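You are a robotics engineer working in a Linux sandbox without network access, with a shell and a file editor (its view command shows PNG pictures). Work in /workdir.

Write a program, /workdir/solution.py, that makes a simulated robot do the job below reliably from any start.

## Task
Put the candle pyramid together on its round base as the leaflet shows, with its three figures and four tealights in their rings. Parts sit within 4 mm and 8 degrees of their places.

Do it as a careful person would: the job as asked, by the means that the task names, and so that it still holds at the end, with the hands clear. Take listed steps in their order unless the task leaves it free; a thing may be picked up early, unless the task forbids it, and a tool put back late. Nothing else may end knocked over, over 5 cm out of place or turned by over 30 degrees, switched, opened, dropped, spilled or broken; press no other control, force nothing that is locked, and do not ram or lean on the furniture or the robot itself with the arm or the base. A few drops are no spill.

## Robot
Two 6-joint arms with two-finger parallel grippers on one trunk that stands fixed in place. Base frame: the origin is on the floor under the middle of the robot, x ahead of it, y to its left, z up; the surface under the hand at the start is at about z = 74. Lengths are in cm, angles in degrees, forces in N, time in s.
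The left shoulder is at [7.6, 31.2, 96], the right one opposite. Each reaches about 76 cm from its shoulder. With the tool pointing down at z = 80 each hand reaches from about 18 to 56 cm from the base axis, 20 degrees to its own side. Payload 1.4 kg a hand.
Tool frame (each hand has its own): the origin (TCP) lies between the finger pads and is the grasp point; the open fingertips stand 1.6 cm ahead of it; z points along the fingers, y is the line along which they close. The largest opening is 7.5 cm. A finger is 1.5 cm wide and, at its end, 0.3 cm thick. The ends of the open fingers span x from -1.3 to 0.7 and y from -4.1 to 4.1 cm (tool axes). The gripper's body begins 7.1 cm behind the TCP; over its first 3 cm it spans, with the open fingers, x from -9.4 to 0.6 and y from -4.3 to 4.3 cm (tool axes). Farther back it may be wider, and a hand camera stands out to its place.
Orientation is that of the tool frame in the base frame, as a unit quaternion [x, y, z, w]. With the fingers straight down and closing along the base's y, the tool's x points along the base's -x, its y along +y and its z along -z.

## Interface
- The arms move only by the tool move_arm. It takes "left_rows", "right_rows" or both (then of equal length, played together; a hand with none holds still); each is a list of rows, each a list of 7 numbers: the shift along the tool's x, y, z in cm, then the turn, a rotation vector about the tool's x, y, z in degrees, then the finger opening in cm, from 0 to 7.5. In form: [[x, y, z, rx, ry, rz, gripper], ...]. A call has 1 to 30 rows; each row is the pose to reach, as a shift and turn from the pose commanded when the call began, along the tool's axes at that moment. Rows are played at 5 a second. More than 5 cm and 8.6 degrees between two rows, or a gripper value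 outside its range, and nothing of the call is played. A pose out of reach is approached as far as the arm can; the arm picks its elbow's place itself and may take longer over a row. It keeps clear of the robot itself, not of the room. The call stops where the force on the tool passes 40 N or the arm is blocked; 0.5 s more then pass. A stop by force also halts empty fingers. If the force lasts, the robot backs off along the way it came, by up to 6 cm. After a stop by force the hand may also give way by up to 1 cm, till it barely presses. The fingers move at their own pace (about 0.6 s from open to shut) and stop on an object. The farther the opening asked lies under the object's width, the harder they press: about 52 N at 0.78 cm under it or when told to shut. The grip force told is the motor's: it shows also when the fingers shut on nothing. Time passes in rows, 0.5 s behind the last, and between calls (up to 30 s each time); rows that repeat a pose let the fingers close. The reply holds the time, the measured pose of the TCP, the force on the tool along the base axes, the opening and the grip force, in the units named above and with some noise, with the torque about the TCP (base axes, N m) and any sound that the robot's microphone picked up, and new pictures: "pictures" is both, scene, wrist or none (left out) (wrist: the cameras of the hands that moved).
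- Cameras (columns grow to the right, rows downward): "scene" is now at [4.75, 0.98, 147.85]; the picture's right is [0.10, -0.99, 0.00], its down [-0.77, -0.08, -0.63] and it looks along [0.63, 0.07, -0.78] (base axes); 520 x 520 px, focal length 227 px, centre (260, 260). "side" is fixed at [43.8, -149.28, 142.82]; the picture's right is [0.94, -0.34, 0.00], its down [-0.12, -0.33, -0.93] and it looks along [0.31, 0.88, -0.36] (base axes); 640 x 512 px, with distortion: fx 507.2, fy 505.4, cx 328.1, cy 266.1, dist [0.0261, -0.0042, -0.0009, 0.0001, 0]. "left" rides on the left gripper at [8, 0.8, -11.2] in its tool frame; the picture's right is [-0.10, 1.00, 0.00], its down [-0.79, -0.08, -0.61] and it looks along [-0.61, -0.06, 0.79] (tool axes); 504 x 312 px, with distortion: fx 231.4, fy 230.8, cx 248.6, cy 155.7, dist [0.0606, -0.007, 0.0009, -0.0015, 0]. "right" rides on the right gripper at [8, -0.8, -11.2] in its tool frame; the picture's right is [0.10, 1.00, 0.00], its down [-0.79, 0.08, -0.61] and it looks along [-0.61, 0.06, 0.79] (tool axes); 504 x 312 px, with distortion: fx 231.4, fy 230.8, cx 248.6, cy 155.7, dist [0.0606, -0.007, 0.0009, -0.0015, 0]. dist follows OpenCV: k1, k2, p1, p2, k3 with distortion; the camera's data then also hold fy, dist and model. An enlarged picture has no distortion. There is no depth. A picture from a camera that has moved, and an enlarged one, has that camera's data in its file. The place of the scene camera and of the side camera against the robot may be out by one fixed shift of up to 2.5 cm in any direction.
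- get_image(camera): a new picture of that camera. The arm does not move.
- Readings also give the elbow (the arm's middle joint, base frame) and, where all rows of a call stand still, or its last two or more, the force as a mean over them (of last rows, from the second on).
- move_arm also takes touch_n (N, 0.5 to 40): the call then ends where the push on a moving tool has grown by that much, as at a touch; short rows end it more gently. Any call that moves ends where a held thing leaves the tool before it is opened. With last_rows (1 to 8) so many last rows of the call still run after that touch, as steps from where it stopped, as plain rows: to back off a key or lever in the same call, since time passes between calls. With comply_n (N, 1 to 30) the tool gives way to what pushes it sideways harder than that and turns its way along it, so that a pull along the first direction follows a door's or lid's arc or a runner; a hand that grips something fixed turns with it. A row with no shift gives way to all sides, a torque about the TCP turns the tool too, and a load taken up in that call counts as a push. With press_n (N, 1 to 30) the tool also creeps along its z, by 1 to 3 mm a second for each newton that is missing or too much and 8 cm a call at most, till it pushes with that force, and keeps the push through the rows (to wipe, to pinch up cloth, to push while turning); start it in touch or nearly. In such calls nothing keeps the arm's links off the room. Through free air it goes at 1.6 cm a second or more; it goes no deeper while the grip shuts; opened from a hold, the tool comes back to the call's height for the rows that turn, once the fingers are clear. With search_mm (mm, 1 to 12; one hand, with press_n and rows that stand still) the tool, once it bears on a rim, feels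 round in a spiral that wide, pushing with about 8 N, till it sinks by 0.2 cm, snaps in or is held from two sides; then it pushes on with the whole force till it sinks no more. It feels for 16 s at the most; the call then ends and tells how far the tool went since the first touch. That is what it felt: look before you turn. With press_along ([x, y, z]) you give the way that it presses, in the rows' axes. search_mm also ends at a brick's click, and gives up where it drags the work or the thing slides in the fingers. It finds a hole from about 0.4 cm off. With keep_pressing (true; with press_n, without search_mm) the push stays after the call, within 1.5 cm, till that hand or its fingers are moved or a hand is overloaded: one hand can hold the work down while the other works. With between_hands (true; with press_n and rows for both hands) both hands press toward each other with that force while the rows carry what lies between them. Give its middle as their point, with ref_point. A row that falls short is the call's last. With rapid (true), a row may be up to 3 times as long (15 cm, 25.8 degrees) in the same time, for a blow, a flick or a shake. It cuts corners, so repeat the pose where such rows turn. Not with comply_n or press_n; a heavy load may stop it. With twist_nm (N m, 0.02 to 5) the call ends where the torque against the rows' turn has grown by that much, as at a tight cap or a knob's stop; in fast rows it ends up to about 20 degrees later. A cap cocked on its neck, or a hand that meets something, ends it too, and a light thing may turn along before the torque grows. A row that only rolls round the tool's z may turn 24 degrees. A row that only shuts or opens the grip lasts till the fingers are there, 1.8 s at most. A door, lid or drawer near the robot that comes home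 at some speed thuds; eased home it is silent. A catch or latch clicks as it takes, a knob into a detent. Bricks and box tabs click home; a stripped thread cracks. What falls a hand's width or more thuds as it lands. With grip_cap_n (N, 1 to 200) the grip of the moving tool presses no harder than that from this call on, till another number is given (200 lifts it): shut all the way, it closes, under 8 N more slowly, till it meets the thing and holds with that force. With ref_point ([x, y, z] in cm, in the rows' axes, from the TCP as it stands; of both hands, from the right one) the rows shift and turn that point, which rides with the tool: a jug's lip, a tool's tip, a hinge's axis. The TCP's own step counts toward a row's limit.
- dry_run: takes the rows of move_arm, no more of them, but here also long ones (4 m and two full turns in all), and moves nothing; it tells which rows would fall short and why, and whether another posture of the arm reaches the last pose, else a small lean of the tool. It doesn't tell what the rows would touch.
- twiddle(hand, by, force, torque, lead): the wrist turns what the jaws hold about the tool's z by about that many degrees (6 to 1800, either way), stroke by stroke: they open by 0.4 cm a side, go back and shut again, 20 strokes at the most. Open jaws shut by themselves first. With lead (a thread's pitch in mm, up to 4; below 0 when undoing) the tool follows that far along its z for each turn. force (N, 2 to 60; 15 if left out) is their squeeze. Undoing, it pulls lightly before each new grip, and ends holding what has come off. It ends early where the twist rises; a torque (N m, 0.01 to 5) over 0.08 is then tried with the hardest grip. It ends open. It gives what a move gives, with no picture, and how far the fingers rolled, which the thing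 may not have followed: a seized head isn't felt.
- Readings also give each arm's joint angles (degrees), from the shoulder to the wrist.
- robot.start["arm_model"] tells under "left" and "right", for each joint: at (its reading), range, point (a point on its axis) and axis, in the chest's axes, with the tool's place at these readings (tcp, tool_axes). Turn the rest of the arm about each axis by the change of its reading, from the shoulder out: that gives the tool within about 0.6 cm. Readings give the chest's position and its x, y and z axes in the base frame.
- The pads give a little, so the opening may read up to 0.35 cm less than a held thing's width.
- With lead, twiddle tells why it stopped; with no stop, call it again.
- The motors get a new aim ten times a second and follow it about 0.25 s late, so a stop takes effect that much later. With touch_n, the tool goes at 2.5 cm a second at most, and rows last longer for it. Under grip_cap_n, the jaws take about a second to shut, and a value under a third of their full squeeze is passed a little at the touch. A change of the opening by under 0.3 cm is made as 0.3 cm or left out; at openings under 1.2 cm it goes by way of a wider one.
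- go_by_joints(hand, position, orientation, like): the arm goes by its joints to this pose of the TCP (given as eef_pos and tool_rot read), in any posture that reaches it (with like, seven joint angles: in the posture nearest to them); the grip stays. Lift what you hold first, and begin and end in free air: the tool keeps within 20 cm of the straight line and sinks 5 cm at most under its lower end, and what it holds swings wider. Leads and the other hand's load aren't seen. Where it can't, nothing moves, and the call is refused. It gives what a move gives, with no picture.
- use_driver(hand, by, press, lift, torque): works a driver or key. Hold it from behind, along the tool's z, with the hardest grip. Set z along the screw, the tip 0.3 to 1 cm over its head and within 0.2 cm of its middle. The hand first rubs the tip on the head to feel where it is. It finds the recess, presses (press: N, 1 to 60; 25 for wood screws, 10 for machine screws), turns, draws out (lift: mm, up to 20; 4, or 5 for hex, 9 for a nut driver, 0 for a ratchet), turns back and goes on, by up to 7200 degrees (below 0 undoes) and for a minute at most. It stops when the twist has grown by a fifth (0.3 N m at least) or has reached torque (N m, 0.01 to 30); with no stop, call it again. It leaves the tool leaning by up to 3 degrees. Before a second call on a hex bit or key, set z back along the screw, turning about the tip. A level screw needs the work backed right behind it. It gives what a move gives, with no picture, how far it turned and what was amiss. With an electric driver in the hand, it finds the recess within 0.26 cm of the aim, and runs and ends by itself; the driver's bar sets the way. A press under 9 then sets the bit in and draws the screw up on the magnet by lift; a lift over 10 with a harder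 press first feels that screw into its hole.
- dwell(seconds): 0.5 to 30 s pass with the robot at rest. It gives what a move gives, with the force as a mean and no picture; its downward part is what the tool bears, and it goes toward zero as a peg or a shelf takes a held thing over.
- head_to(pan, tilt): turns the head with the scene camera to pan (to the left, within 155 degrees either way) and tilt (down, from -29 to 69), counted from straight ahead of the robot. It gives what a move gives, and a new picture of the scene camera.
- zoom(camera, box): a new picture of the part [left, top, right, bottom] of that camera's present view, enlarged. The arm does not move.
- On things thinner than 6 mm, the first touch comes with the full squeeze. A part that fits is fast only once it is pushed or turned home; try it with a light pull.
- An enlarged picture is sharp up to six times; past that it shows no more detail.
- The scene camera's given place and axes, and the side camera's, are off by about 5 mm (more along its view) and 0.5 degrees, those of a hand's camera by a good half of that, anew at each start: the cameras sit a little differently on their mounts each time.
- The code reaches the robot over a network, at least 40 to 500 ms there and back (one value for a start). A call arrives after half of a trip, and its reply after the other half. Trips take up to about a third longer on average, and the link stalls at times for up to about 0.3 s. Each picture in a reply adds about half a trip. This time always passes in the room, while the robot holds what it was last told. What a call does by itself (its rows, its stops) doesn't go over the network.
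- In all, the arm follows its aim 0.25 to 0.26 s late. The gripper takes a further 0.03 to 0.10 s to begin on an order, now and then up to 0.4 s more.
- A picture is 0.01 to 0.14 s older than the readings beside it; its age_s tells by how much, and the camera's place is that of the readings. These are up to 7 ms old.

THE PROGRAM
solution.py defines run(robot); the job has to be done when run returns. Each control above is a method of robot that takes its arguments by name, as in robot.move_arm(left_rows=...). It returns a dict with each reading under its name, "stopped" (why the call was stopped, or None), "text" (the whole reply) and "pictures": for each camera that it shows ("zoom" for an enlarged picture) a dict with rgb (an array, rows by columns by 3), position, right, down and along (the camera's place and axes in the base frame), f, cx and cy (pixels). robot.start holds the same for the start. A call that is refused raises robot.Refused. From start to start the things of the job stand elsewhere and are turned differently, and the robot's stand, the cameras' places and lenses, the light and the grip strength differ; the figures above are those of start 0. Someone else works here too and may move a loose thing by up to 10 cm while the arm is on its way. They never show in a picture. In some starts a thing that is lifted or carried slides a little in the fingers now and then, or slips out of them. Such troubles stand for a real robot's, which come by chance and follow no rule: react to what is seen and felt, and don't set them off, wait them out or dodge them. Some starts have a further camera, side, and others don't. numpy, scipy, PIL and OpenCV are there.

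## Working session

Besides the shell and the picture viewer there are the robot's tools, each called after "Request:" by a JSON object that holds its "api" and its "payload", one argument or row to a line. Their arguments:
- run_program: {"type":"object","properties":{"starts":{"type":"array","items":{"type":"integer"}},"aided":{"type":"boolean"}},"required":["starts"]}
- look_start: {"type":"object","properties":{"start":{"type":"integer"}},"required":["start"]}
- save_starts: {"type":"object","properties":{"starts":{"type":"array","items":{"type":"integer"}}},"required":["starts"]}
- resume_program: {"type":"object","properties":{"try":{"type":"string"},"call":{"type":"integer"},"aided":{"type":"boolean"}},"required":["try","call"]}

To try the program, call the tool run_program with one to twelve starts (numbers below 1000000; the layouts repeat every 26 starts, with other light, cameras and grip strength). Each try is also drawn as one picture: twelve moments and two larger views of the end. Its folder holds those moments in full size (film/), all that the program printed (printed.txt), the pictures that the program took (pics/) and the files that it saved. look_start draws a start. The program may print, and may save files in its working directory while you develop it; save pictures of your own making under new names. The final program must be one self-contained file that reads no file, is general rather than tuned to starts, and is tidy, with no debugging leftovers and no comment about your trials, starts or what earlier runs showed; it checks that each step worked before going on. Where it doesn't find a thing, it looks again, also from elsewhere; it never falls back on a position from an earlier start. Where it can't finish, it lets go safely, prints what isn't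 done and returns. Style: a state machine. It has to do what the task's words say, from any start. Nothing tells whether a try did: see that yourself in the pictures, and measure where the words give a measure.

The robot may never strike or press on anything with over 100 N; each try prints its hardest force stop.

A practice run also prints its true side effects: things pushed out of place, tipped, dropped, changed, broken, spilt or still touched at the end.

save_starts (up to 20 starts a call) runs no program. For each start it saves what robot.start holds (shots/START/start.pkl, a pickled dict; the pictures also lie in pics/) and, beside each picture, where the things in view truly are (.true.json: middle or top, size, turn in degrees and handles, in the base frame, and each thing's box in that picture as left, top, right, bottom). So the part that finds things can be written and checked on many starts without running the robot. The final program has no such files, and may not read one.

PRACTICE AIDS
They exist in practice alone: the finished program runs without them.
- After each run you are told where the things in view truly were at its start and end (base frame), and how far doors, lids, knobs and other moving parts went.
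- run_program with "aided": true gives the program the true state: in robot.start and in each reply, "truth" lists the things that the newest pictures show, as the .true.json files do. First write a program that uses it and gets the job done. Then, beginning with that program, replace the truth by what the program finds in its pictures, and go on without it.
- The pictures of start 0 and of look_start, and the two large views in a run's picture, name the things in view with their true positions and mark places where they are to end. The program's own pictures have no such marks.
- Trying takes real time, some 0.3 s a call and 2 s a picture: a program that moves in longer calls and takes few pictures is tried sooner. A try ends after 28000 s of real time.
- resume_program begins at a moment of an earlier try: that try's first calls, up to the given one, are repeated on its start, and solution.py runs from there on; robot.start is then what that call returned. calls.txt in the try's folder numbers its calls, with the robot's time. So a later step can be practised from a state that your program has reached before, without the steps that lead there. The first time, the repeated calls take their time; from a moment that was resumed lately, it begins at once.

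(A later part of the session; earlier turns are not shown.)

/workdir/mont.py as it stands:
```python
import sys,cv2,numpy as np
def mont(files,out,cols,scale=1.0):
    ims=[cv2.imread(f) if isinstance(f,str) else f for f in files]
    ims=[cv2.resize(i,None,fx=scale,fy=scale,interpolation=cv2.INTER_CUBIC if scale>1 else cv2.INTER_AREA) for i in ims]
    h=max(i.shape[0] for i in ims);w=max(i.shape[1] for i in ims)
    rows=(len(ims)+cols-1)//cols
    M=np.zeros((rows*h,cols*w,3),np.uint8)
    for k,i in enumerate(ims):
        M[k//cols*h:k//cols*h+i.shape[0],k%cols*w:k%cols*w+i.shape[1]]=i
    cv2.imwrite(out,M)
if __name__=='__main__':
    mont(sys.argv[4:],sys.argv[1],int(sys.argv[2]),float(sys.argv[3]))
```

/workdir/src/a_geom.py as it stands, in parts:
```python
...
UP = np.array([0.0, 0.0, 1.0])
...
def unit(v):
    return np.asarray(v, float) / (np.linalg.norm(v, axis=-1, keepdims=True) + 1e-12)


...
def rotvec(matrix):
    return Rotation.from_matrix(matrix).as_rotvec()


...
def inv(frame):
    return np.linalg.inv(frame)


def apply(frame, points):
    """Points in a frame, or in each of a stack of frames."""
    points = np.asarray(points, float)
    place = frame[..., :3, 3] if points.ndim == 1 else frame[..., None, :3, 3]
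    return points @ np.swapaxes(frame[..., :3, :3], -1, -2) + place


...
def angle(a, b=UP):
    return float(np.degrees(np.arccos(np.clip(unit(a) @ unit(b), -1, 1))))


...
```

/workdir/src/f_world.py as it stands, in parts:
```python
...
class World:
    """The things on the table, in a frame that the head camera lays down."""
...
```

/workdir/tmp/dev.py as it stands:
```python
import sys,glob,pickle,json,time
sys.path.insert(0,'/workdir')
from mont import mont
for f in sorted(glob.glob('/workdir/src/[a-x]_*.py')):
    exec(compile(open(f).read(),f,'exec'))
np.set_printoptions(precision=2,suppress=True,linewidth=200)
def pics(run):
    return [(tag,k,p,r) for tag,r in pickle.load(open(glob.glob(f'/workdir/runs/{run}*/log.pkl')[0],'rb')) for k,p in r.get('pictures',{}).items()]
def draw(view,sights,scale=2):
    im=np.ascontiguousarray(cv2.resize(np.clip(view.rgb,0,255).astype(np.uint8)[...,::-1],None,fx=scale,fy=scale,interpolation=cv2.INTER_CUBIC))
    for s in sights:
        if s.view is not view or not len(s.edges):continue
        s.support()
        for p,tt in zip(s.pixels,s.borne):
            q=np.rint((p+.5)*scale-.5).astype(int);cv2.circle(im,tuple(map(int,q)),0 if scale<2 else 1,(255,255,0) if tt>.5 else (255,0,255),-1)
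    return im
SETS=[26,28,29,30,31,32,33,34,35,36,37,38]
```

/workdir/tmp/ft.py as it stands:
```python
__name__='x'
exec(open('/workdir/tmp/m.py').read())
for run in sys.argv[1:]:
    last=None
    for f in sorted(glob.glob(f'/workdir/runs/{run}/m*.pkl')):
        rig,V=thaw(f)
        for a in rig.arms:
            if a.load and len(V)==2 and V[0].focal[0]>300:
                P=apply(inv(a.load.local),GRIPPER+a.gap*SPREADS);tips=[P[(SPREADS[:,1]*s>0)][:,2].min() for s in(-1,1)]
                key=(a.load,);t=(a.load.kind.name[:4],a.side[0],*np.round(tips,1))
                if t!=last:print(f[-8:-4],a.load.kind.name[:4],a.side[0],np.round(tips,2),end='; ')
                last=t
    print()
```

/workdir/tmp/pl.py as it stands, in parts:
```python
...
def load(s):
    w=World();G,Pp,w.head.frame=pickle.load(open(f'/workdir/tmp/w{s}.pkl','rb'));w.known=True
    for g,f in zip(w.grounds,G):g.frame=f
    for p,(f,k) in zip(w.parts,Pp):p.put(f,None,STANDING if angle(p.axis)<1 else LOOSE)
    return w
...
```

```bash
cd /workdir && cat src/f_world.py src/d_fit.py
```

```text
# ---------------------------------------------------------------- the table and what is on it

SEEN = 0.55


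class Trouble(Exception):
    """Something is not as expected."""


class World:
    """The things on the table, in a frame that the head camera lays down."""

    def __init__(self):
        self.base, self.boards = Thing(base_shape()), [Thing(board_shape(holders)) for holders in (True, False)]
        self.grounds = [self.base] + self.boards
        self.parts = [Part(kind) for kind in (SPINDLE, TURNTABLE, PILLAR, PILLAR, BEAM, FAN, *[TEALIGHT] * 4, SNOWMAN, FIR, FIR)]
        self.spindle, self.turntable = self.parts[:2]
        self.head = Body(np.eye(4))
        self.known = False
        self.seats = [
            *[Seat(TEALIGHT, self.base, (*at, BASE_TOP), [0.6], 0.07) for at in (RINGS[1], RINGS[2], RINGS[0], RINGS[3])],
            Seat(SPINDLE, self.base, (0, 0, SOCKET_TOP - FOOT), [FOOT]),
            Seat(TURNTABLE, self.spindle, (0, 0, 1.65), [11.65]),
            *[Seat(kind, self.turntable, (*NESTS[k], PLATE_TOP), [0.47], 0.045) for kind, k in ((FIR, 2), (FIR, 0), (SNOWMAN, 1))],
            *[Seat(PILLAR, self.base, (*at, SOCKET_TOP - FOOT), [FOOT]) for at in SOCKETS],
            Seat(BEAM, self.base, (0, 0, 10.5), [4.7, 1.1], 0.08, SOCKETS),
            Seat(FAN, self.spindle, (0, 0, 11.3), [2.0])]

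    def things(self, *but):
        return [thing for thing in self.grounds + [p for p in self.parts if p.found] if thing not in but]

    def sitter(self, seat):
        return next((part for part in self.parts if part.found and part.seat is seat), None)

    def open_seats(self):
        return [seat for seat in self.seats if not self.sitter(seat)]

    def seats_for(self, part):
        """The open seats for such a part whose carriers are in their places."""
        return [seat for seat in self.open_seats() if seat.kind is part.kind
                and (seat.parent is self.base or (seat.parent.found and seat.parent.seat))]

    def book(self, part):
        """Notes a part as seated if it is; its frame is then the seat's, as far as its looks allow."""
        for seat in self.seats_for(part):
            aside, over, tilt = seat.miss(part)
            if aside < 0.25 and over < 0.25 and tilt < 5:
                turn = heading(seat.frame[:3, :3].T @ part.frame[:3, 0])
                turn -= wrap(turn, 360 / part.kind.fold) if part.kind.fold else 0
                part.put(part.frame @ pose(turn=spin(-turn)), seat.parent, SPINNING if part.kind.fold > 2 else SOCKETED, seat)

    def floor(self, points):
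        """The height of the flat top under points."""
        height = np.full(len(points), TABLE)
        for board in self.boards:
            height[np.all(np.abs(apply(inv(board.frame), points)[:, :2]) < (14.25, 10.5), 1)] = TABLE + 1
        height[np.linalg.norm(points[:, :2] - self.base.place[:2], axis=1) < 10.8] = TABLE + BASE_TOP
        return height

    def rest(self, part, eye):
        """Slides a part along the line of sight till it rests on what is under it."""
        upright = angle(part.axis) < 1
        skin, ray = apply(part.frame, np.zeros((1, 3)) if upright else part.shape.skin), unit(part.middle - eye)
        slides = (skin[:, 2].min() - TABLE - np.arange(BASE_TOP, -0.01, -0.04)) / max(-ray[2], 0.2)
        points = (skin + slides[:, None, None] * ray).reshape(-1, 3)
        touching = np.any((points[:, 2] <= self.floor(points) + 0.01).reshape(len(slides), -1), 1)
        part.frame = shifted(part.frame, slides[np.argmax(touching)] * ray)

    def on_level(self, part):
        """Whether an upright part has the same flat top all round its foot."""
        foot = part.shape.skin[part.shape.skin[:, 2] < 0.01]
        return np.ptp(self.floor(apply(part.frame, foot + 0.3 * unit(foot)))) == 0

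    # ------------------------------------------------------------ finding things with the head camera

    def survey(self, picture, hands):
        """Finds all that a picture of the whole table shows; hands are things that may be in the way."""
        view = View(picture, Body(camera_pose(picture), self.head))
        self.find_grounds(view)
        waiting = []
        for part in self.parts:
            if not any(part.follows(hand.parent) for hand in hands) and not (part.found and self.confirm(view, part, hands)):
                part.found = False
                waiting.append(part)
        self.find(waiting, view, hands)

    def find(self, parts, view, hands):
        for part in parts:
            self.find_at_home(view, part, hands)
        for lying in (False, True):
            for part in parts:
                if not part.found:
                    self.find_anywhere(view, part, hands, lying)

    def find_grounds(self, view):
        flat = spread((0.5, 0.5, 0.01), (0.02, 0.02, 2))
        if self.known:
            fit([Sight(view, board, self.things()) for board in self.boards], {view.camera: spread((0.1,) * 3, (0.1,) * 3)})
        for thing, sides in zip(self.grounds, ((-16, 26), (10, 52), (-42, 0))):
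            if not self.known or self.match(view, thing, flat, self.things()) < 0.55:
                others = self.things() if self.known else []
                turns = range(-90, 90, 12) if thing is self.base else range(-12, 13, 6)
                tries = self.sweep(view, thing, [spin(turn) for turn in turns], sides, TABLE)
                if self.best_of(view, thing, [(frame, None, flat) for frame in tries[:4]], others) < 0.4:
                    raise Trouble("the base and its two boards are not all in view")
        if not self.known:
            free = spread((0.01, 0.01, 1.5), (0.5, 0.5, 0.01))
            for _ in range(2):
                fit([Sight(view, thing) for thing in self.grounds], {view.camera: free, **dict.fromkeys(self.grounds, 4 * flat)},
                    (5, 3, 1.8, 1.2, 0.8), scanned=())
            self.head.frame = view.camera.frame @ inv(view.read)
            view.camera.local, self.known = view.read, True
        if abs(heading(self.base.frame[:3, 0])) > 90:
            self.base.frame = self.base.frame @ pose(turn=spin(180))

    def match(self, view, thing, doubt, others):
        """Fits one thing to a picture, and tells how well it fits."""
        sight = Sight(view, thing, others, 300)
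        fit([sight], {thing: doubt})
        self.share = sight.share
        return sight.support()

    def best_of(self, view, thing, guesses, others):
        """Leaves a thing at the guess (frame, parent, doubt) that fits best."""
        best = 0.0, thing.local, thing.parent, thing.doubt
        for frame, thing.parent, doubt in guesses:
            thing.frame = frame
            support = self.match(view, thing, doubt, others) * min(1, self.share / 0.25)
            if support > best[0]:
                best = support, thing.local, thing.parent, doubt
        _, thing.local, thing.parent, doubt = best
        if isinstance(thing, Part):
            thing.doubt = doubt
        return best[0]

    def sweep(self, view, thing, turns, sides, height):
        """The frames, best first, at which the outline of a thing shows on the table."""
        cell = np.pad(np.mgrid[-7:7:0.35, -7:7:0.35].reshape(2, -1).T, ((0, 0), (0, 1)))
        probe, found = Thing(thing.shape), []
        for turn in turns:
            lowest = (thing.shape.skin @ turn[2]).min()
            for x in (26, 38, 50, 62):
                for y in np.arange(sides[0] + 7, sides[1] + 7, 14):
                    probe.frame = pose(np.append((x, y) - (turn @ thing.shape.middle)[:2], height - lowest), turn)
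                    sight = Sight(view, probe, most=150)
                    if sight.share < 0.2:
                        continue
                    shifts = view.project(probe.middle + cell) - view.project(probe.middle)
                    score = sight.score(shifts[None], 4) / (sight.weight.sum() + 3)
                    for _ in range(3):
                        best = np.argmax(score)
                        found.append((score[best], shifted(probe.frame, cell[best])))
                        score[np.linalg.norm(cell - cell[best], axis=1) < 2] = 0
        return [frame for _, frame in sorted(found, key=lambda item: -item[0])]

    def confirm(self, view, part, hands):
        """Whether a part is still where it was; one that is hidden is taken to be."""
        was = part.local
        others = self.things() + hands
        if Sight(view, part, others).share < (0.3 if part.seat else 0.12):
            return True
        seen = self.match(view, part, part.doubt, others) > (0.25 if part.seat else SEEN - 0.1)
        part.local = was
        return seen

    def find_at_home(self, view, part, hands):
        """Looks for a part at its seats, and where its board holds it."""
        others = self.things() + hands
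        for seat in self.seats_for(part):
            guesses = [(seat.frame @ pose(turn=turn), seat.parent, SOCKETED) for turn in part.kind.turns(False)]
            if self.best_of(view, part, guesses[:1] if part.kind is BEAM else guesses, others) > SEEN:
                part.found, part.seat = True, seat
                return
        board = self.boards[0]
        homes = {SPINDLE: [(*HOLDERS[0], 1.1)], PILLAR: [(*at, 1.1) for at in HOLDERS[1:]], BEAM: [(11.8, 0, 1.8)]}
        guesses = [(board.frame @ pose(at), board, STANDING if part.kind is BEAM else SOCKETED) for at in homes.get(part.kind, ())]
        part.seat = None
        part.found = self.best_of(view, part, [guess for guess in guesses if self.vacant(view, part, guess[0])], others) > SEEN

    def vacant(self, view, part, frame):
        """Whether no other part stands at a frame, or shows there and looks the same."""
        middle = apply(frame, part.shape.middle)
        ray = unit(middle - view.camera.place)
        return not any(other.distance(middle[None])[0] < 0.2 or
                       (other.kind is part.kind and norm(np.cross(other.middle - middle, ray)) < 1.2)
                       for other in self.things(part, *self.grounds))

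    def resting(self, view, part, middle, turn):
        """A guess at a part that shows at middle and rests, so turned, on the top under it."""
        probe = Thing(part.shape, pose(middle - turn @ part.shape.middle, turn))
        self.rest(probe, view.camera.place)
        if angle(probe.axis) > 1:
            return probe.frame, None, spread((0.4, 0.4, 0.1), (4, 4, 10))
        if part.kind is TEALIGHT and not self.on_level(probe):
            return probe.frame, None, spread((0.4, 0.4, 0.1), (12, 12, 3))
        return probe.frame, None, spread((0.4, 0.4, 0.02), (0.2, 0.2, 6))

    def find_anywhere(self, view, part, hands, lying):
        guesses = []
        sides = (self.boards[1].place[1] - 26, self.boards[0].place[1] + 26)
        for frame in self.sweep(view, part, part.kind.turns(lying), sides, TABLE + 0.6)[:60]:
            guess = self.resting(view, part, apply(frame, part.shape.middle), frame[:3, :3])
            fresh = all(norm(offset(other[0], guess[0]) * (1, 1, 0, 2, 2, 2)) > 0.8 for other in guesses)
            if fresh and self.vacant(view, part, guess[0]) and len(guesses) < (8 if lying else 4):
                guesses.append(guess)
        if self.best_of(view, part, guesses, self.things() + hands) > SEEN - 0.1:
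            part.found = self.find_posture(view, part, hands)

    def find_posture(self, view, part, hands):
        """Tries the ways in which a part may rest about where it shows; standing is the likeliest."""
        others, middle = self.things() + hands, part.middle
        turns = part.kind.turns(False)[:1] if part.kind.lies else []
        support = self.best_of(view, part, [(part.frame, None, part.doubt)] + [self.resting(view, part, middle, t) for t in turns], others)
        if support < 0.85 and part.kind.lies:
            standing = part.frame
            if self.best_of(view, part, [self.resting(view, part, middle, t) for t in part.kind.turns(True)], others) < support + 0.08:
                part.frame = standing
        if self.match(view, part, 0.1 * STANDING, others) < SEEN:
            return False
        if angle(part.axis) < 7:
            part.frame = pose(part.place, swing(part.axis, UP) @ part.frame[:3, :3])
        self.rest(part, view.camera.place)
        part.put(part.frame, None, STANDING if angle(part.axis) < 1 and self.on_level(part) else LOOSE)
        return True


# ---------------------------------------------------------------- fitting shapes to pictures

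class Sight:
    """The edges of one thing that one picture should show."""

    def __init__(self, view, thing, others=(), most=700):
        self.view, self.thing, self.others, self.most = view, thing, others, most
        self.sample()

    def sample(self):
        frame, eye = self.thing.frame, self.view.camera.place
        edges = self.thing.shape.edges(apply(inv(frame), eye))
        self.whole = edges[:, 10].sum()
        edges = edges[self.view.shows(apply(frame, edges[:, :3]))]
        self.every = 1 + len(edges) // self.most
        edges = edges[::self.every]
        for thing in {self.thing, *self.others}:
            into = inv(thing.frame)
            edges = edges[~thing.shape.hides(apply(into, eye), apply(into @ frame, edges[:, :3]))]
        self.edges, self.cue = edges, edges[:, 9].astype(int)
        self.share = self.every * edges[:, 10].sum() / self.whole
        self.project()

    def project(self):
        frame = self.thing.frame
        self.points = apply(frame, self.edges[:, :3])
        self.pixels = self.view.project(self.points)
        self.slope = np.stack([self.view.project(self.points + 0.01 * e) - self.pixels for e in np.eye(3)], -1) / 0.01
        along, inward = (np.einsum("npk,nk->np", self.slope, self.edges[:, k:k + 3] @ frame[:3, :3].T) for k in (3, 6))
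        self.normal = unit(along[:, ::-1] * (1, -1))
        self.normal *= np.where(np.sum(self.normal * inward, 1) > 0, -1, 1)[:, None]
        apart = np.linalg.norm(along, axis=1) * self.thing.shape.grain * self.every
        self.weight = self.edges[:, 10] * np.clip(apart / 2, 0.05, 1)

    def flow(self, body):
        """How the pixels move when a body is moved."""
        sign = int(self.thing.follows(body)) - int(self.view.camera.follows(body))
        return sign * np.concatenate([self.slope, np.cross((self.points - body.place)[:, None], self.slope)], -1)

    def search(self, reach):
        """Place and strength of the colour edges that cross each point's normal within reach pixels."""
        steps = np.arange(-int(reach) - 3, int(reach) + 4, dtype=float)
        line = self.pixels[:, None] + steps[:, None] * self.normal[:, None]
        sideways = self.normal[:, None, ::-1] * (1, -1)
        colour = sum(self.view.colours(line + k * sideways) for k in (-1, 0, 1)) / 3
        slope = np.linalg.norm(colour[:, 2:] - colour[:, :-2], axis=2)
        before, here, after = slope[:, :-2], slope[:, 1:-1], slope[:, 2:]
        peak = (here >= before) & (here > after)
        places = steps[2:-2] + np.where(peak, 0.5 * (before - after) / np.minimum(before + after - 2 * here, -1e-6), 0)
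        logs = np.log(colour + 12)
        change = logs[:, :-4] - logs[:, 4:]
        size, told = np.linalg.norm(change, axis=2), np.einsum("nkc,nc->nk", change, CUES[self.cue])
        size = np.where(CUES[self.cue].any(1)[:, None], np.maximum(told, 0.3 * np.minimum(size, 0.5)), np.minimum(size, 0.6))
        tinted = likeness(logs[:, :-4], TINTS[self.cue][:, None])
        return places, peak * tinted * size ** 2 / (size ** 2 + 0.2 ** 2) * self.view.inside(line[:, 2:-2], 1)

    def support(self):
        """The share of the edges that the picture bears out."""
        if not len(self.edges):
            return 0.0
        self.project()
        places, strength = self.search(4)
        blur = max(1.0, 0.025 * np.median(np.linalg.norm(self.slope[:, 0], axis=1)))
        self.borne = np.minimum(np.max(strength * np.exp(-0.5 * (places / blur) ** 2), 1) / 0.4, 1)
        return float(self.weight @ self.borne / (self.weight.sum() + 3))

    def score(self, shifts, step):
        """The coarse evidence for each of many sets of pixel shifts (points by sets by 2)."""
        spots = np.rint(self.pixels[:, None] + shifts).astype(np.int32)
        columns, rows = np.clip(spots[..., 0], 0, self.view.size[0] - 1), np.clip(spots[..., 1], 0, self.view.size[1] - 1)
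        ways = np.rint(np.arctan2(self.normal[:, 1], self.normal[:, 0]) / 2 / np.pi * DIRECTIONS).astype(int) % DIRECTIONS
        seen = np.zeros(columns.shape, np.float32)
        for cue in np.unique(self.cue):
            these = self.cue == cue
            seen[these] = self.view.evidence(cue, step)[ways[these, None], rows[these], columns[these]]
        return self.weight @ np.where((columns == spots[..., 0]) & (rows == spots[..., 1]), seen / 255, 0.3)


def scan(sights, body, doubt, tries=2500):
    """Tries a body all over its doubt and leaves it where the pictures agree best."""
    sights = [s for s in sights if len(s.edges) and s.flow(body).any()]
    root, coarse = np.linalg.cholesky(doubt), np.inf
    for _ in range(4 if sights else 0):
        for sight in sights:
            sight.project()
        flows = [s.flow(body) @ root for s in sights]
        mean = sum(np.einsum("n,npa,npb->ab", s.weight, f, f) for s, f in zip(sights, flows))
        values, axes = np.linalg.eigh(mean / sum(s.weight.sum() for s in sights))
        reach = 2.8 * np.sqrt(np.maximum(values, 1e-9))
        if reach.max() < 4:
            break
        step = next((s for s in (2, 4, 6, 10, 16) if np.prod(2 * (reach // s) + 1) < 2 * tries), 26)
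        if step >= coarse:
            break
        coarse, span = step, np.minimum(reach // step, (1, 1, 2, 3, 6, 6) if step == 26 else 99)
        grid = np.stack(np.meshgrid(*[np.arange(-n, n + 1) * step / r for n, r in zip(span, reach)]), -1).reshape(-1, 6)
        grid = grid[np.linalg.norm(grid, axis=1) <= 1]
        score = sum(s.score(np.swapaxes(f @ (2.8 * axes @ grid.T), 1, 2), step) for s, f in zip(sights, flows))
        best = grid[np.argmax(score * (1 - 0.12 * np.sum(grid ** 2, 1)))]
        body.frame = moved(body.frame, 2.8 * root @ axes @ best)
        root = root @ axes * np.minimum(1.5 * step / reach, 1)
        if step <= 4:
            break


def fit(sights, doubts, blurs=(3.0, 1.8, 1.2, 0.8), scanned=None):
    """Moves the doubted bodies till the edges lie on the pictures; returns the doubts that are left.

    The scanned bodies, all if none are named, are first looked for all over their doubt.
    """
    bodies = list(doubts)
    before = [Body(body.local, body.parent) for body in bodies]
    for body in bodies if scanned is None else scanned:
        scan(sights, body, doubts[body])
    prior = block_diag(*[np.linalg.inv(doubts[body]) for body in bodies])
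    information, total = prior, np.hstack([offset(was.frame, body.frame) for was, body in zip(before, bodies)])
    for level, blur in enumerate(blurs):
        for sight in sights:
            sight.sample() if level == 1 else sight.project()
        seen = [s for s in sights if len(s.edges)]
        if not seen:
            break
        places, strength = map(np.vstack, zip(*[s.search(3 * blur + 1) for s in seen]))
        slope = np.vstack([np.hstack([np.einsum("np,npk->nk", s.normal, s.flow(b)) for b in bodies]) for s in seen])
        weight = np.hstack([s.weight for s in seen]) / (2 * blur) ** 2
        step = np.zeros(len(prior))
        for _ in range(8):
            gaps = places - (slope @ step)[:, None]
            odds = strength * np.exp(-0.5 * (gaps / blur) ** 2)
            trust = weight / (odds.sum(1) + 0.15)
            information = prior + slope.T @ (slope * (trust * odds.sum(1))[:, None])
            step += 1.4 * np.linalg.solve(information, slope.T @ (trust * np.sum(odds * gaps, 1)) - prior @ (total + step))
        for body, six in zip(bodies, step.reshape(-1, 6)):
            body.frame = moved(body.frame, six)
        total += step
    left = np.linalg.inv(information)
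    return {body: left[6 * k:6 * k + 6, 6 * k:6 * k + 6] for k, body in enumerate(bodies)}
```

```bash
cd /workdir && export OMP_NUM_THREADS=1 && timeout 100 python tmp/ft.py 014_start38 014_start26 014_start37 014_start28; python mont.py tmp/o.png 1 1.2 runs/014_start38/m0046.jpg runs/014_start38/m0140.jpg runs/014_start38/m0028.jpg
```

```text
0035 teal l [0.02 0.11]; 0040 teal l [0.13 0.13]; 0108 teal l [0.17 0.16]; 0136 teal l [0.74 0.72]; 0140 teal l [0.63 0.64]; 0167 teal r [1.2  1.16]; 0171 teal r [0.99 0.99]; 0208 teal r [0.78 0.79]; 0213 teal r [0.63 0.64]; 0239 teal r [0.71 0.76]; 0242 teal r [0.62 0.65]; 0267 spin l [7.08 7.08]; 0272 spin l [7.04 7.04]; 0275 spin l [7.05 7.05]; 0301 turn l [0.93 0.95]; 0307 turn l [1.36 1.36]; 0344 fir l [0.74 0.74]; 0350 fir l [0.63 0.6 ]; 0401 fir r [0.92 0.93]; 0407 fir r [0.73 0.74]; 0436 fir l [0.79 0.76]; 0453 fir l [0.8  0.75]; 0484 snow l [0.68 0.66]; 0491 snow l [0.59 0.58]; 0540 pill r [4.7  4.73]; 0570 pill l [4.85 4.85]; 0575 pill l [4.81 4.81]; 
0036 teal l [0.33 0.32]; 0047 teal l [0.38 0.4 ]; 0082 teal r [0.81 0.83]; 0110 teal r [0.95 0.9 ]; 0113 teal r [0.82 0.82]; 0139 teal r [0.57 0.56]; 0142 teal r [0.48 0.48]; 0166 spin l [6.88 6.87]; 0198 turn l [0.92 1.04]; 0203 turn l [1.35 1.36]; 0246 fir r [0.31 0.29]; 0250 fir r [0.46 0.45]; 0282 fir l [0.86 0.84]; 0289 fir l [0.74 0.7 ]; 0329 snow l [1.05 1.04]; 0338 snow l [0.64 0.64]; 
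0035 teal r [0.8  0.83]; 0065 teal r [0.9  0.88]; 0068 teal r [0.81 0.81]; 0105 teal r [0.74 0.72]; 0130 teal r [0.83 0.81]; 0133 teal r [0.72 0.71]; 0157 spin l [7.2 7.2]; 0191 turn l [1.25 1.44]; 0195 turn l [1.34 1.35]; 0228 fir r [0.68 0.68]; 0236 fir r [0.51 0.49]; 0266 fir l [0.66 0.67]; 0271 fir l [0.62 0.63]; 0302 snow l [1.04 1.04]; 0307 snow l [0.69 0.71]; 
0038 teal l [0.97 0.98]; 0041 teal l [0.83 0.84]; 0066 teal l [0.51 0.53]; 0138 teal l [0.58 0.55]; 0141 teal l [0.58 0.55]; 0163 spin l [7.19 7.2 ]; 0195 turn l [0.76 0.83]; 0199 turn l [1.36 1.36]; 0241 fir l [0.84 0.82]; 
```

View /workdir/tmp/o.png

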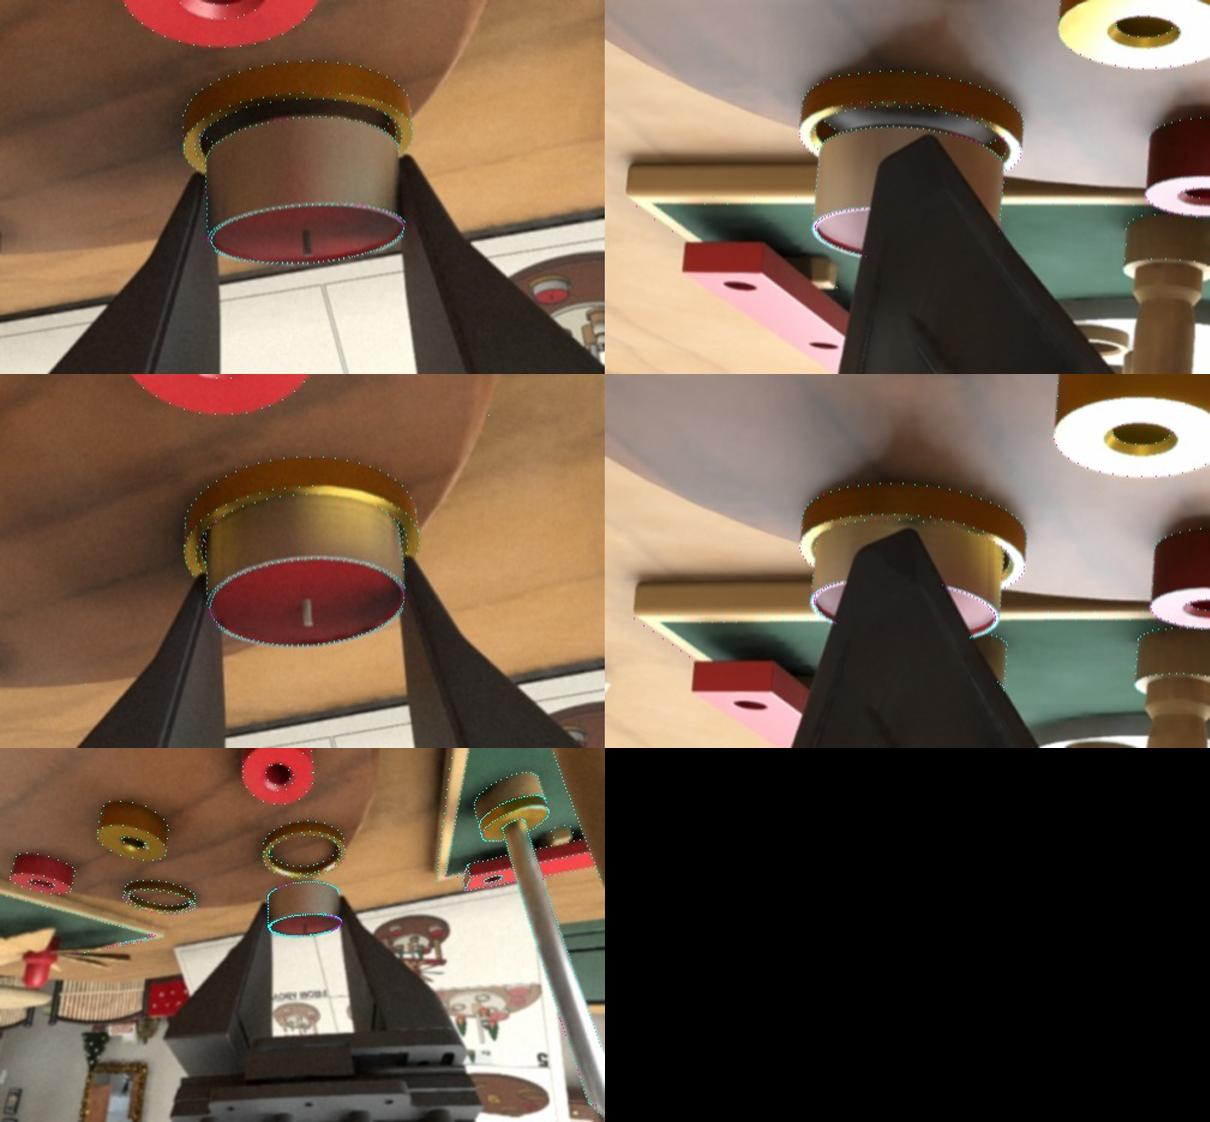

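```bash
cd /workdir && export OMP_NUM_THREADS=1 && cat > tmp/gh.py <<'E'
__name__='x'
exec(open('/workdir/tmp/m.py').read())
for run in sys.argv[1:]:
    seq=[]
    for f in sorted(glob.glob(f'/workdir/runs/{run}/m*.pkl')):
        d=pickle.load(open(f,'rb'))
        L=[(k,a['load']) for k,a in enumerate(d['arms']) if a['load'] is not None]
        seq.append((f,d,L[0] if L else None))
    i=0
    while i<len(seq):
        if seq[i][2] is None: i+=1;continue
        j=i
        while j+1<len(seq) and seq[j+1][2]==seq[i][2]: j+=1
        k,l=seq[i][2];A=seq[i][1]['things'][l][0];B=seq[j][1]['things'][l][0]
        B1=seq[min(i+1,j)][1]['things'][l][0]
        kind=World().parts[l-3].kind
        tip=lambda X:apply(inv(X),np.array([0,0,1.6]))
        lean=angle(-inv(A)[:3,2]);R=A[:3,:3]
        fw=unit(inv(A)[:3,2]*(1,1,0));sd=np.cross(UP,fw)
        g=lambda X:np.array([tip(X)@fw,tip(X)@sd,tip(X)[2]])
        plan=min(kind.holds,key=lambda h:abs(angle(-h[0][:3,2])-lean))[0]
        print(run[-2:],seq[i][0][-8:-4],kind.name[:4],'LR'[k],'lean %2.0f'%lean,'plan z %.2f'%apply(plan,np.array([0,0,1.6]))[2],'read',g(A),'own-read',g(B1)-g(A),'last-read',g(B)-g(A),'turn',np.degrees(rotvec(B[:3,:3]@A[:3,:3].T)).round(0))
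        i=j+1
E
timeout 200 python tmp/gh.py 014_start38 014_start26 014_start37 014_start28; python mont.py tmp/o.png 2 1.2 runs/014_start38/m0019.jpg runs/014_start38/m0022.jpg runs/014_start26/m0019.jpg runs/014_start26/m002[2-4].jpg
```

```text
38 0028 teal L lean 37 plan z 1.22 read [ 0.12 -0.01  1.08] own-read [ 0.03 -0.02 -0.6 ] last-read [ 0.13  0.   -0.64] turn [-0. -4. -0.]
38 0127 teal L lean 30 plan z 1.15 read [ 0.17 -0.    1.12] own-read [ 0.27  0.02 -0.17] last-read [ 0.38  0.02 -0.22] turn [ 0.  0. -0.]
38 0158 teal R lean 30 plan z 1.15 read [0.36 0.01 1.18] own-read [ 0.07 -0.01  0.14] last-read [ 0.14 -0.01  0.08] turn [-0.  0.  0.]
38 0199 teal R lean 20 plan z 1.06 read [ 0.23 -0.    0.96] own-read [ 0.03 -0.01  0.04] last-read [ 0.19  0.   -0.16] turn [-0. -0. -1.]
38 0231 teal R lean 20 plan z 1.06 read [0.31 0.   1.1 ] own-read [ 0.16 -0.02 -0.15] last-read [ 0.3  -0.   -0.29] turn [ 0. -1. -0.]
38 0259 spin L lean 34 plan z 7.44 read [ 0.6  -0.    7.41] own-read [ 0.06  0.01 -0.05] last-read [ 0.13  0.01 -0.05] turn [ 0. -0. -0.]
38 0293 turn L lean 45 plan z 1.82 read [0.33 0.   1.78] own-read [ 0.02 -0.    0.01] last-read [ 0.01 -0.01 -0.02] turn [-0. -0. -0.]
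38 0332 fir L lean 56 plan z 1.20 read [ 0.53 -0.    1.13] own-read [ 0.04  0.01 -0.03] last-read [ 0.2   0.02 -0.05] turn [-0. -0.  1.]
38 0394 fir R lean 45 plan z 1.12 read [0.52 0.   1.25] own-read [ 0.15 -0.02 -0.03] last-read [ 0.21 -0.   -0.14] turn [-0. -2. -0.]
38 0427 fir L lean 64 plan z 1.24 read [0.42 0.   1.29] own-read [ 0.15 -0.01  0.01] last-read [0.17 0.   0.01] turn [-0.  1.  1.]
38 0471 snow L lean 39 plan z 1.08 read [ 0.32 -0.    1.08] own-read [ 0.    0.02 -0.03] last-read [ 0.29  0.01 -0.17] turn [ 0. -2. -0.]
38 0524 pill R lean 45 plan z 4.28 read [ 0.85 -0.    5.21] own-read [-0.01 -0.01 -0.07] last-read [ 0.09 -0.01 -0.09] turn [ 0. -1. -0.]
38 0559 pill L lean 25 plan z 4.02 read [ 0.51 -0.    5.16] own-read [ 0.06  0.01 -0.06] last-read [ 0.18  0.02 -0.16] turn [ 0. -1. -0.]
38 0596 cros L lean 20 plan z 0.03 read [ 0.18  6.23 -0.11] own-read [-0.    0.14  0.05] last-read [ 0.03  0.11 -0.01] turn [ 1. -0. -0.]
38 0634 fan  R lean 30 plan z 3.40 read [0.42 0.   3.48] own-read [-0.01 -0.01 -0.04] last-read [-0.01  0.01 -0.05] turn [ 0. -0.  1.]
38 0664 fan  L lean 38 plan z 3.47 read [ 0.46 -0.    3.61] own-read [-0.06 -0.    0.05] last-read [-0.08  0.    0.06] turn [-0.  0.  0.]
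38 0701 fan  L lean 38 plan z 3.47 read [0.39 0.   3.65] own-read [ 0.02 -0.01 -0.01] last-read [-0.03 -0.01  0.01] turn [-0.  0. -0.]
26 0028 teal L lean 30 plan z 1.15 read [0.18 0.   0.81] own-read [ 0.18 -0.   -0.11] last-read [ 0.27  0.   -0.15] turn [ 0. -0. -0.]
26 0075 teal R lean 38 plan z 1.22 read [ 0.42 -0.    1.24] own-read [ 0.23 -0.01 -0.12] last-read [ 0.26 -0.01 -0.12] turn [-0.  0. -0.]
26 0101 teal R lean 30 plan z 1.15 read [0.4  0.   1.21] own-read [ 0.11 -0.02  0.03] last-read [ 0.21 -0.01 -0.11] turn [-0.  0. -0.]
26 0131 teal R lean 19 plan z 1.06 read [0.13 0.   0.91] own-read [ 0.29 -0.03 -0.17] last-read [ 0.36 -0.01 -0.25] turn [-0.  0. -0.]
26 0159 spin L lean 35 plan z 7.44 read [ 0.66 -0.    7.29] own-read [ 0.07  0.01 -0.05] last-read [ 0.18  0.01 -0.06] turn [ 0. -1. -1.]
26 0192 turn L lean 45 plan z 1.82 read [0.42 0.   1.77] own-read [ 0.01 -0.01 -0.01] last-read [-0.01 -0.   -0.02] turn [-0. -0. -0.]
26 0231 fir R lean 56 plan z 1.20 read [ 0.33 -0.    1.04] own-read [ 0.17 -0.02 -0.06] last-read [ 0.35 -0.   -0.13] turn [-0. -0. -0.]
26 0270 fir L lean 50 plan z 1.16 read [0.5 0.  1.2] own-read [ 0.14  0.   -0.03] last-read [ 0.34  0.   -0.12] turn [-0. -2.  1.]
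26 0317 snow L lean 39 plan z 1.08 read [0.2  0.   1.07] own-read [0.01 0.02 0.02] last-read [ 0.32  0.01 -0.09] turn [ 0. -0. -0.]
26 0420 pill L lean 25 plan z 4.02 read [0.44 0.   5.08] own-read [0. 0. 0.] last-read [0. 0. 0.] turn [0. 0. 0.]
37 0028 teal R lean 38 plan z 1.22 read [ 0.51 -0.    1.29] own-read [ 0.17 -0.   -0.03] last-read [ 0.24  0.01 -0.14] turn [ 0. -0. -0.]
37 0055 teal R lean 30 plan z 1.15 read [0.47 0.   1.2 ] own-read [ 0.15 -0.   -0.08] last-read [ 0.25  0.01 -0.13] turn [-0.  0.  0.]
37 0088 teal R lean 20 plan z 1.06 read [ 0.23 -0.    1.04] own-read [ 0.13 -0.01 -0.07] last-read [ 0.16  0.01 -0.11] turn [-0.  0. -0.]
37 0124 teal R lean 20 plan z 1.06 read [ 0.35 -0.    1.  ] own-read [-0.02  0.   -0.01] last-read [ 0.06  0.02 -0.1 ] turn [0. 0. 0.]
37 0150 spin L lean 35 plan z 7.44 read [0.7  0.   7.49] own-read [-0.02  0.01 -0.02] last-read [-0.02  0.01 -0.01] turn [ 0.  0. -0.]
37 0183 turn L lean 45 plan z 1.82 read [ 0.45 -0.    1.8 ] own-read [ 0.02  0.01 -0.03] last-read [ 0.03  0.02 -0.06] turn [ 1. -0.  1.]
37 0218 fir R lean 45 plan z 1.12 read [ 0.44 -0.01  1.09] own-read [ 0.25 -0.   -0.1 ] last-read [ 0.32  0.01 -0.2 ] turn [-0. -1.  0.]
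37 0255 fir L lean 50 plan z 1.16 read [ 0.49 -0.    1.14] own-read [ 0.03  0.01 -0.05] last-read [ 0.16  0.01 -0.09] turn [ 0. -1. -0.]
37 0290 snow L lean 39 plan z 1.08 read [0.61 0.   1.21] own-read [ 0.02 -0.   -0.05] last-read [ 0.23 -0.   -0.17] turn [ 0. -1. -1.]
37 0382 pill L lean 35 plan z 4.14 read [0.67 0.   5.25] own-read [0. 0. 0.] last-read [0. 0. 0.] turn [0. 0. 0.]
28 0030 teal L lean 20 plan z 1.06 read [ 0.3  -0.    1.18] own-read [ 0.11  0.   -0.1 ] last-read [ 0.18  0.01 -0.16] turn [ 0.  0. -0.]
28 0057 teal L lean 30 plan z 1.15 read [ 0.28 -0.    0.98] own-read [ 0.15  0.01 -0.16] last-read [ 0.2   0.01 -0.19] turn [ 0.  0. -0.]
28 0091 teal L lean 30 plan z 1.15 read [ 0.09 -0.    0.89] own-read [ 0.11 -0.01 -0.08] last-read [ 0.15  0.   -0.11] turn [ 0. -2. -0.]
28 0122 teal L lean 30 plan z 1.15 read [ 0.22 -0.    1.02] own-read [-0.02 -0.   -0.19] last-read [-0.02  0.01 -0.19] turn [-0. -1.  1.]
28 0156 spin L lean 35 plan z 7.44 read [ 0.81 -0.    7.52] own-read [-0.03 -0.    0.03] last-read [0.03 0.   0.02] turn [-0. -1.  0.]
28 0188 turn L lean 45 plan z 1.82 read [0.3  0.   1.77] own-read [-0.01 -0.01  0.01] last-read [ 0.01 -0.01 -0.02] turn [-0. -0. -0.]
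28 0223 fir L lean 51 plan z 1.16 read [ 0.55 -0.    1.28] own-read [ 0.1   0.02 -0.  ] last-read [ 1.1  -0.04 -0.66] turn [-1. -4.  3.]
```

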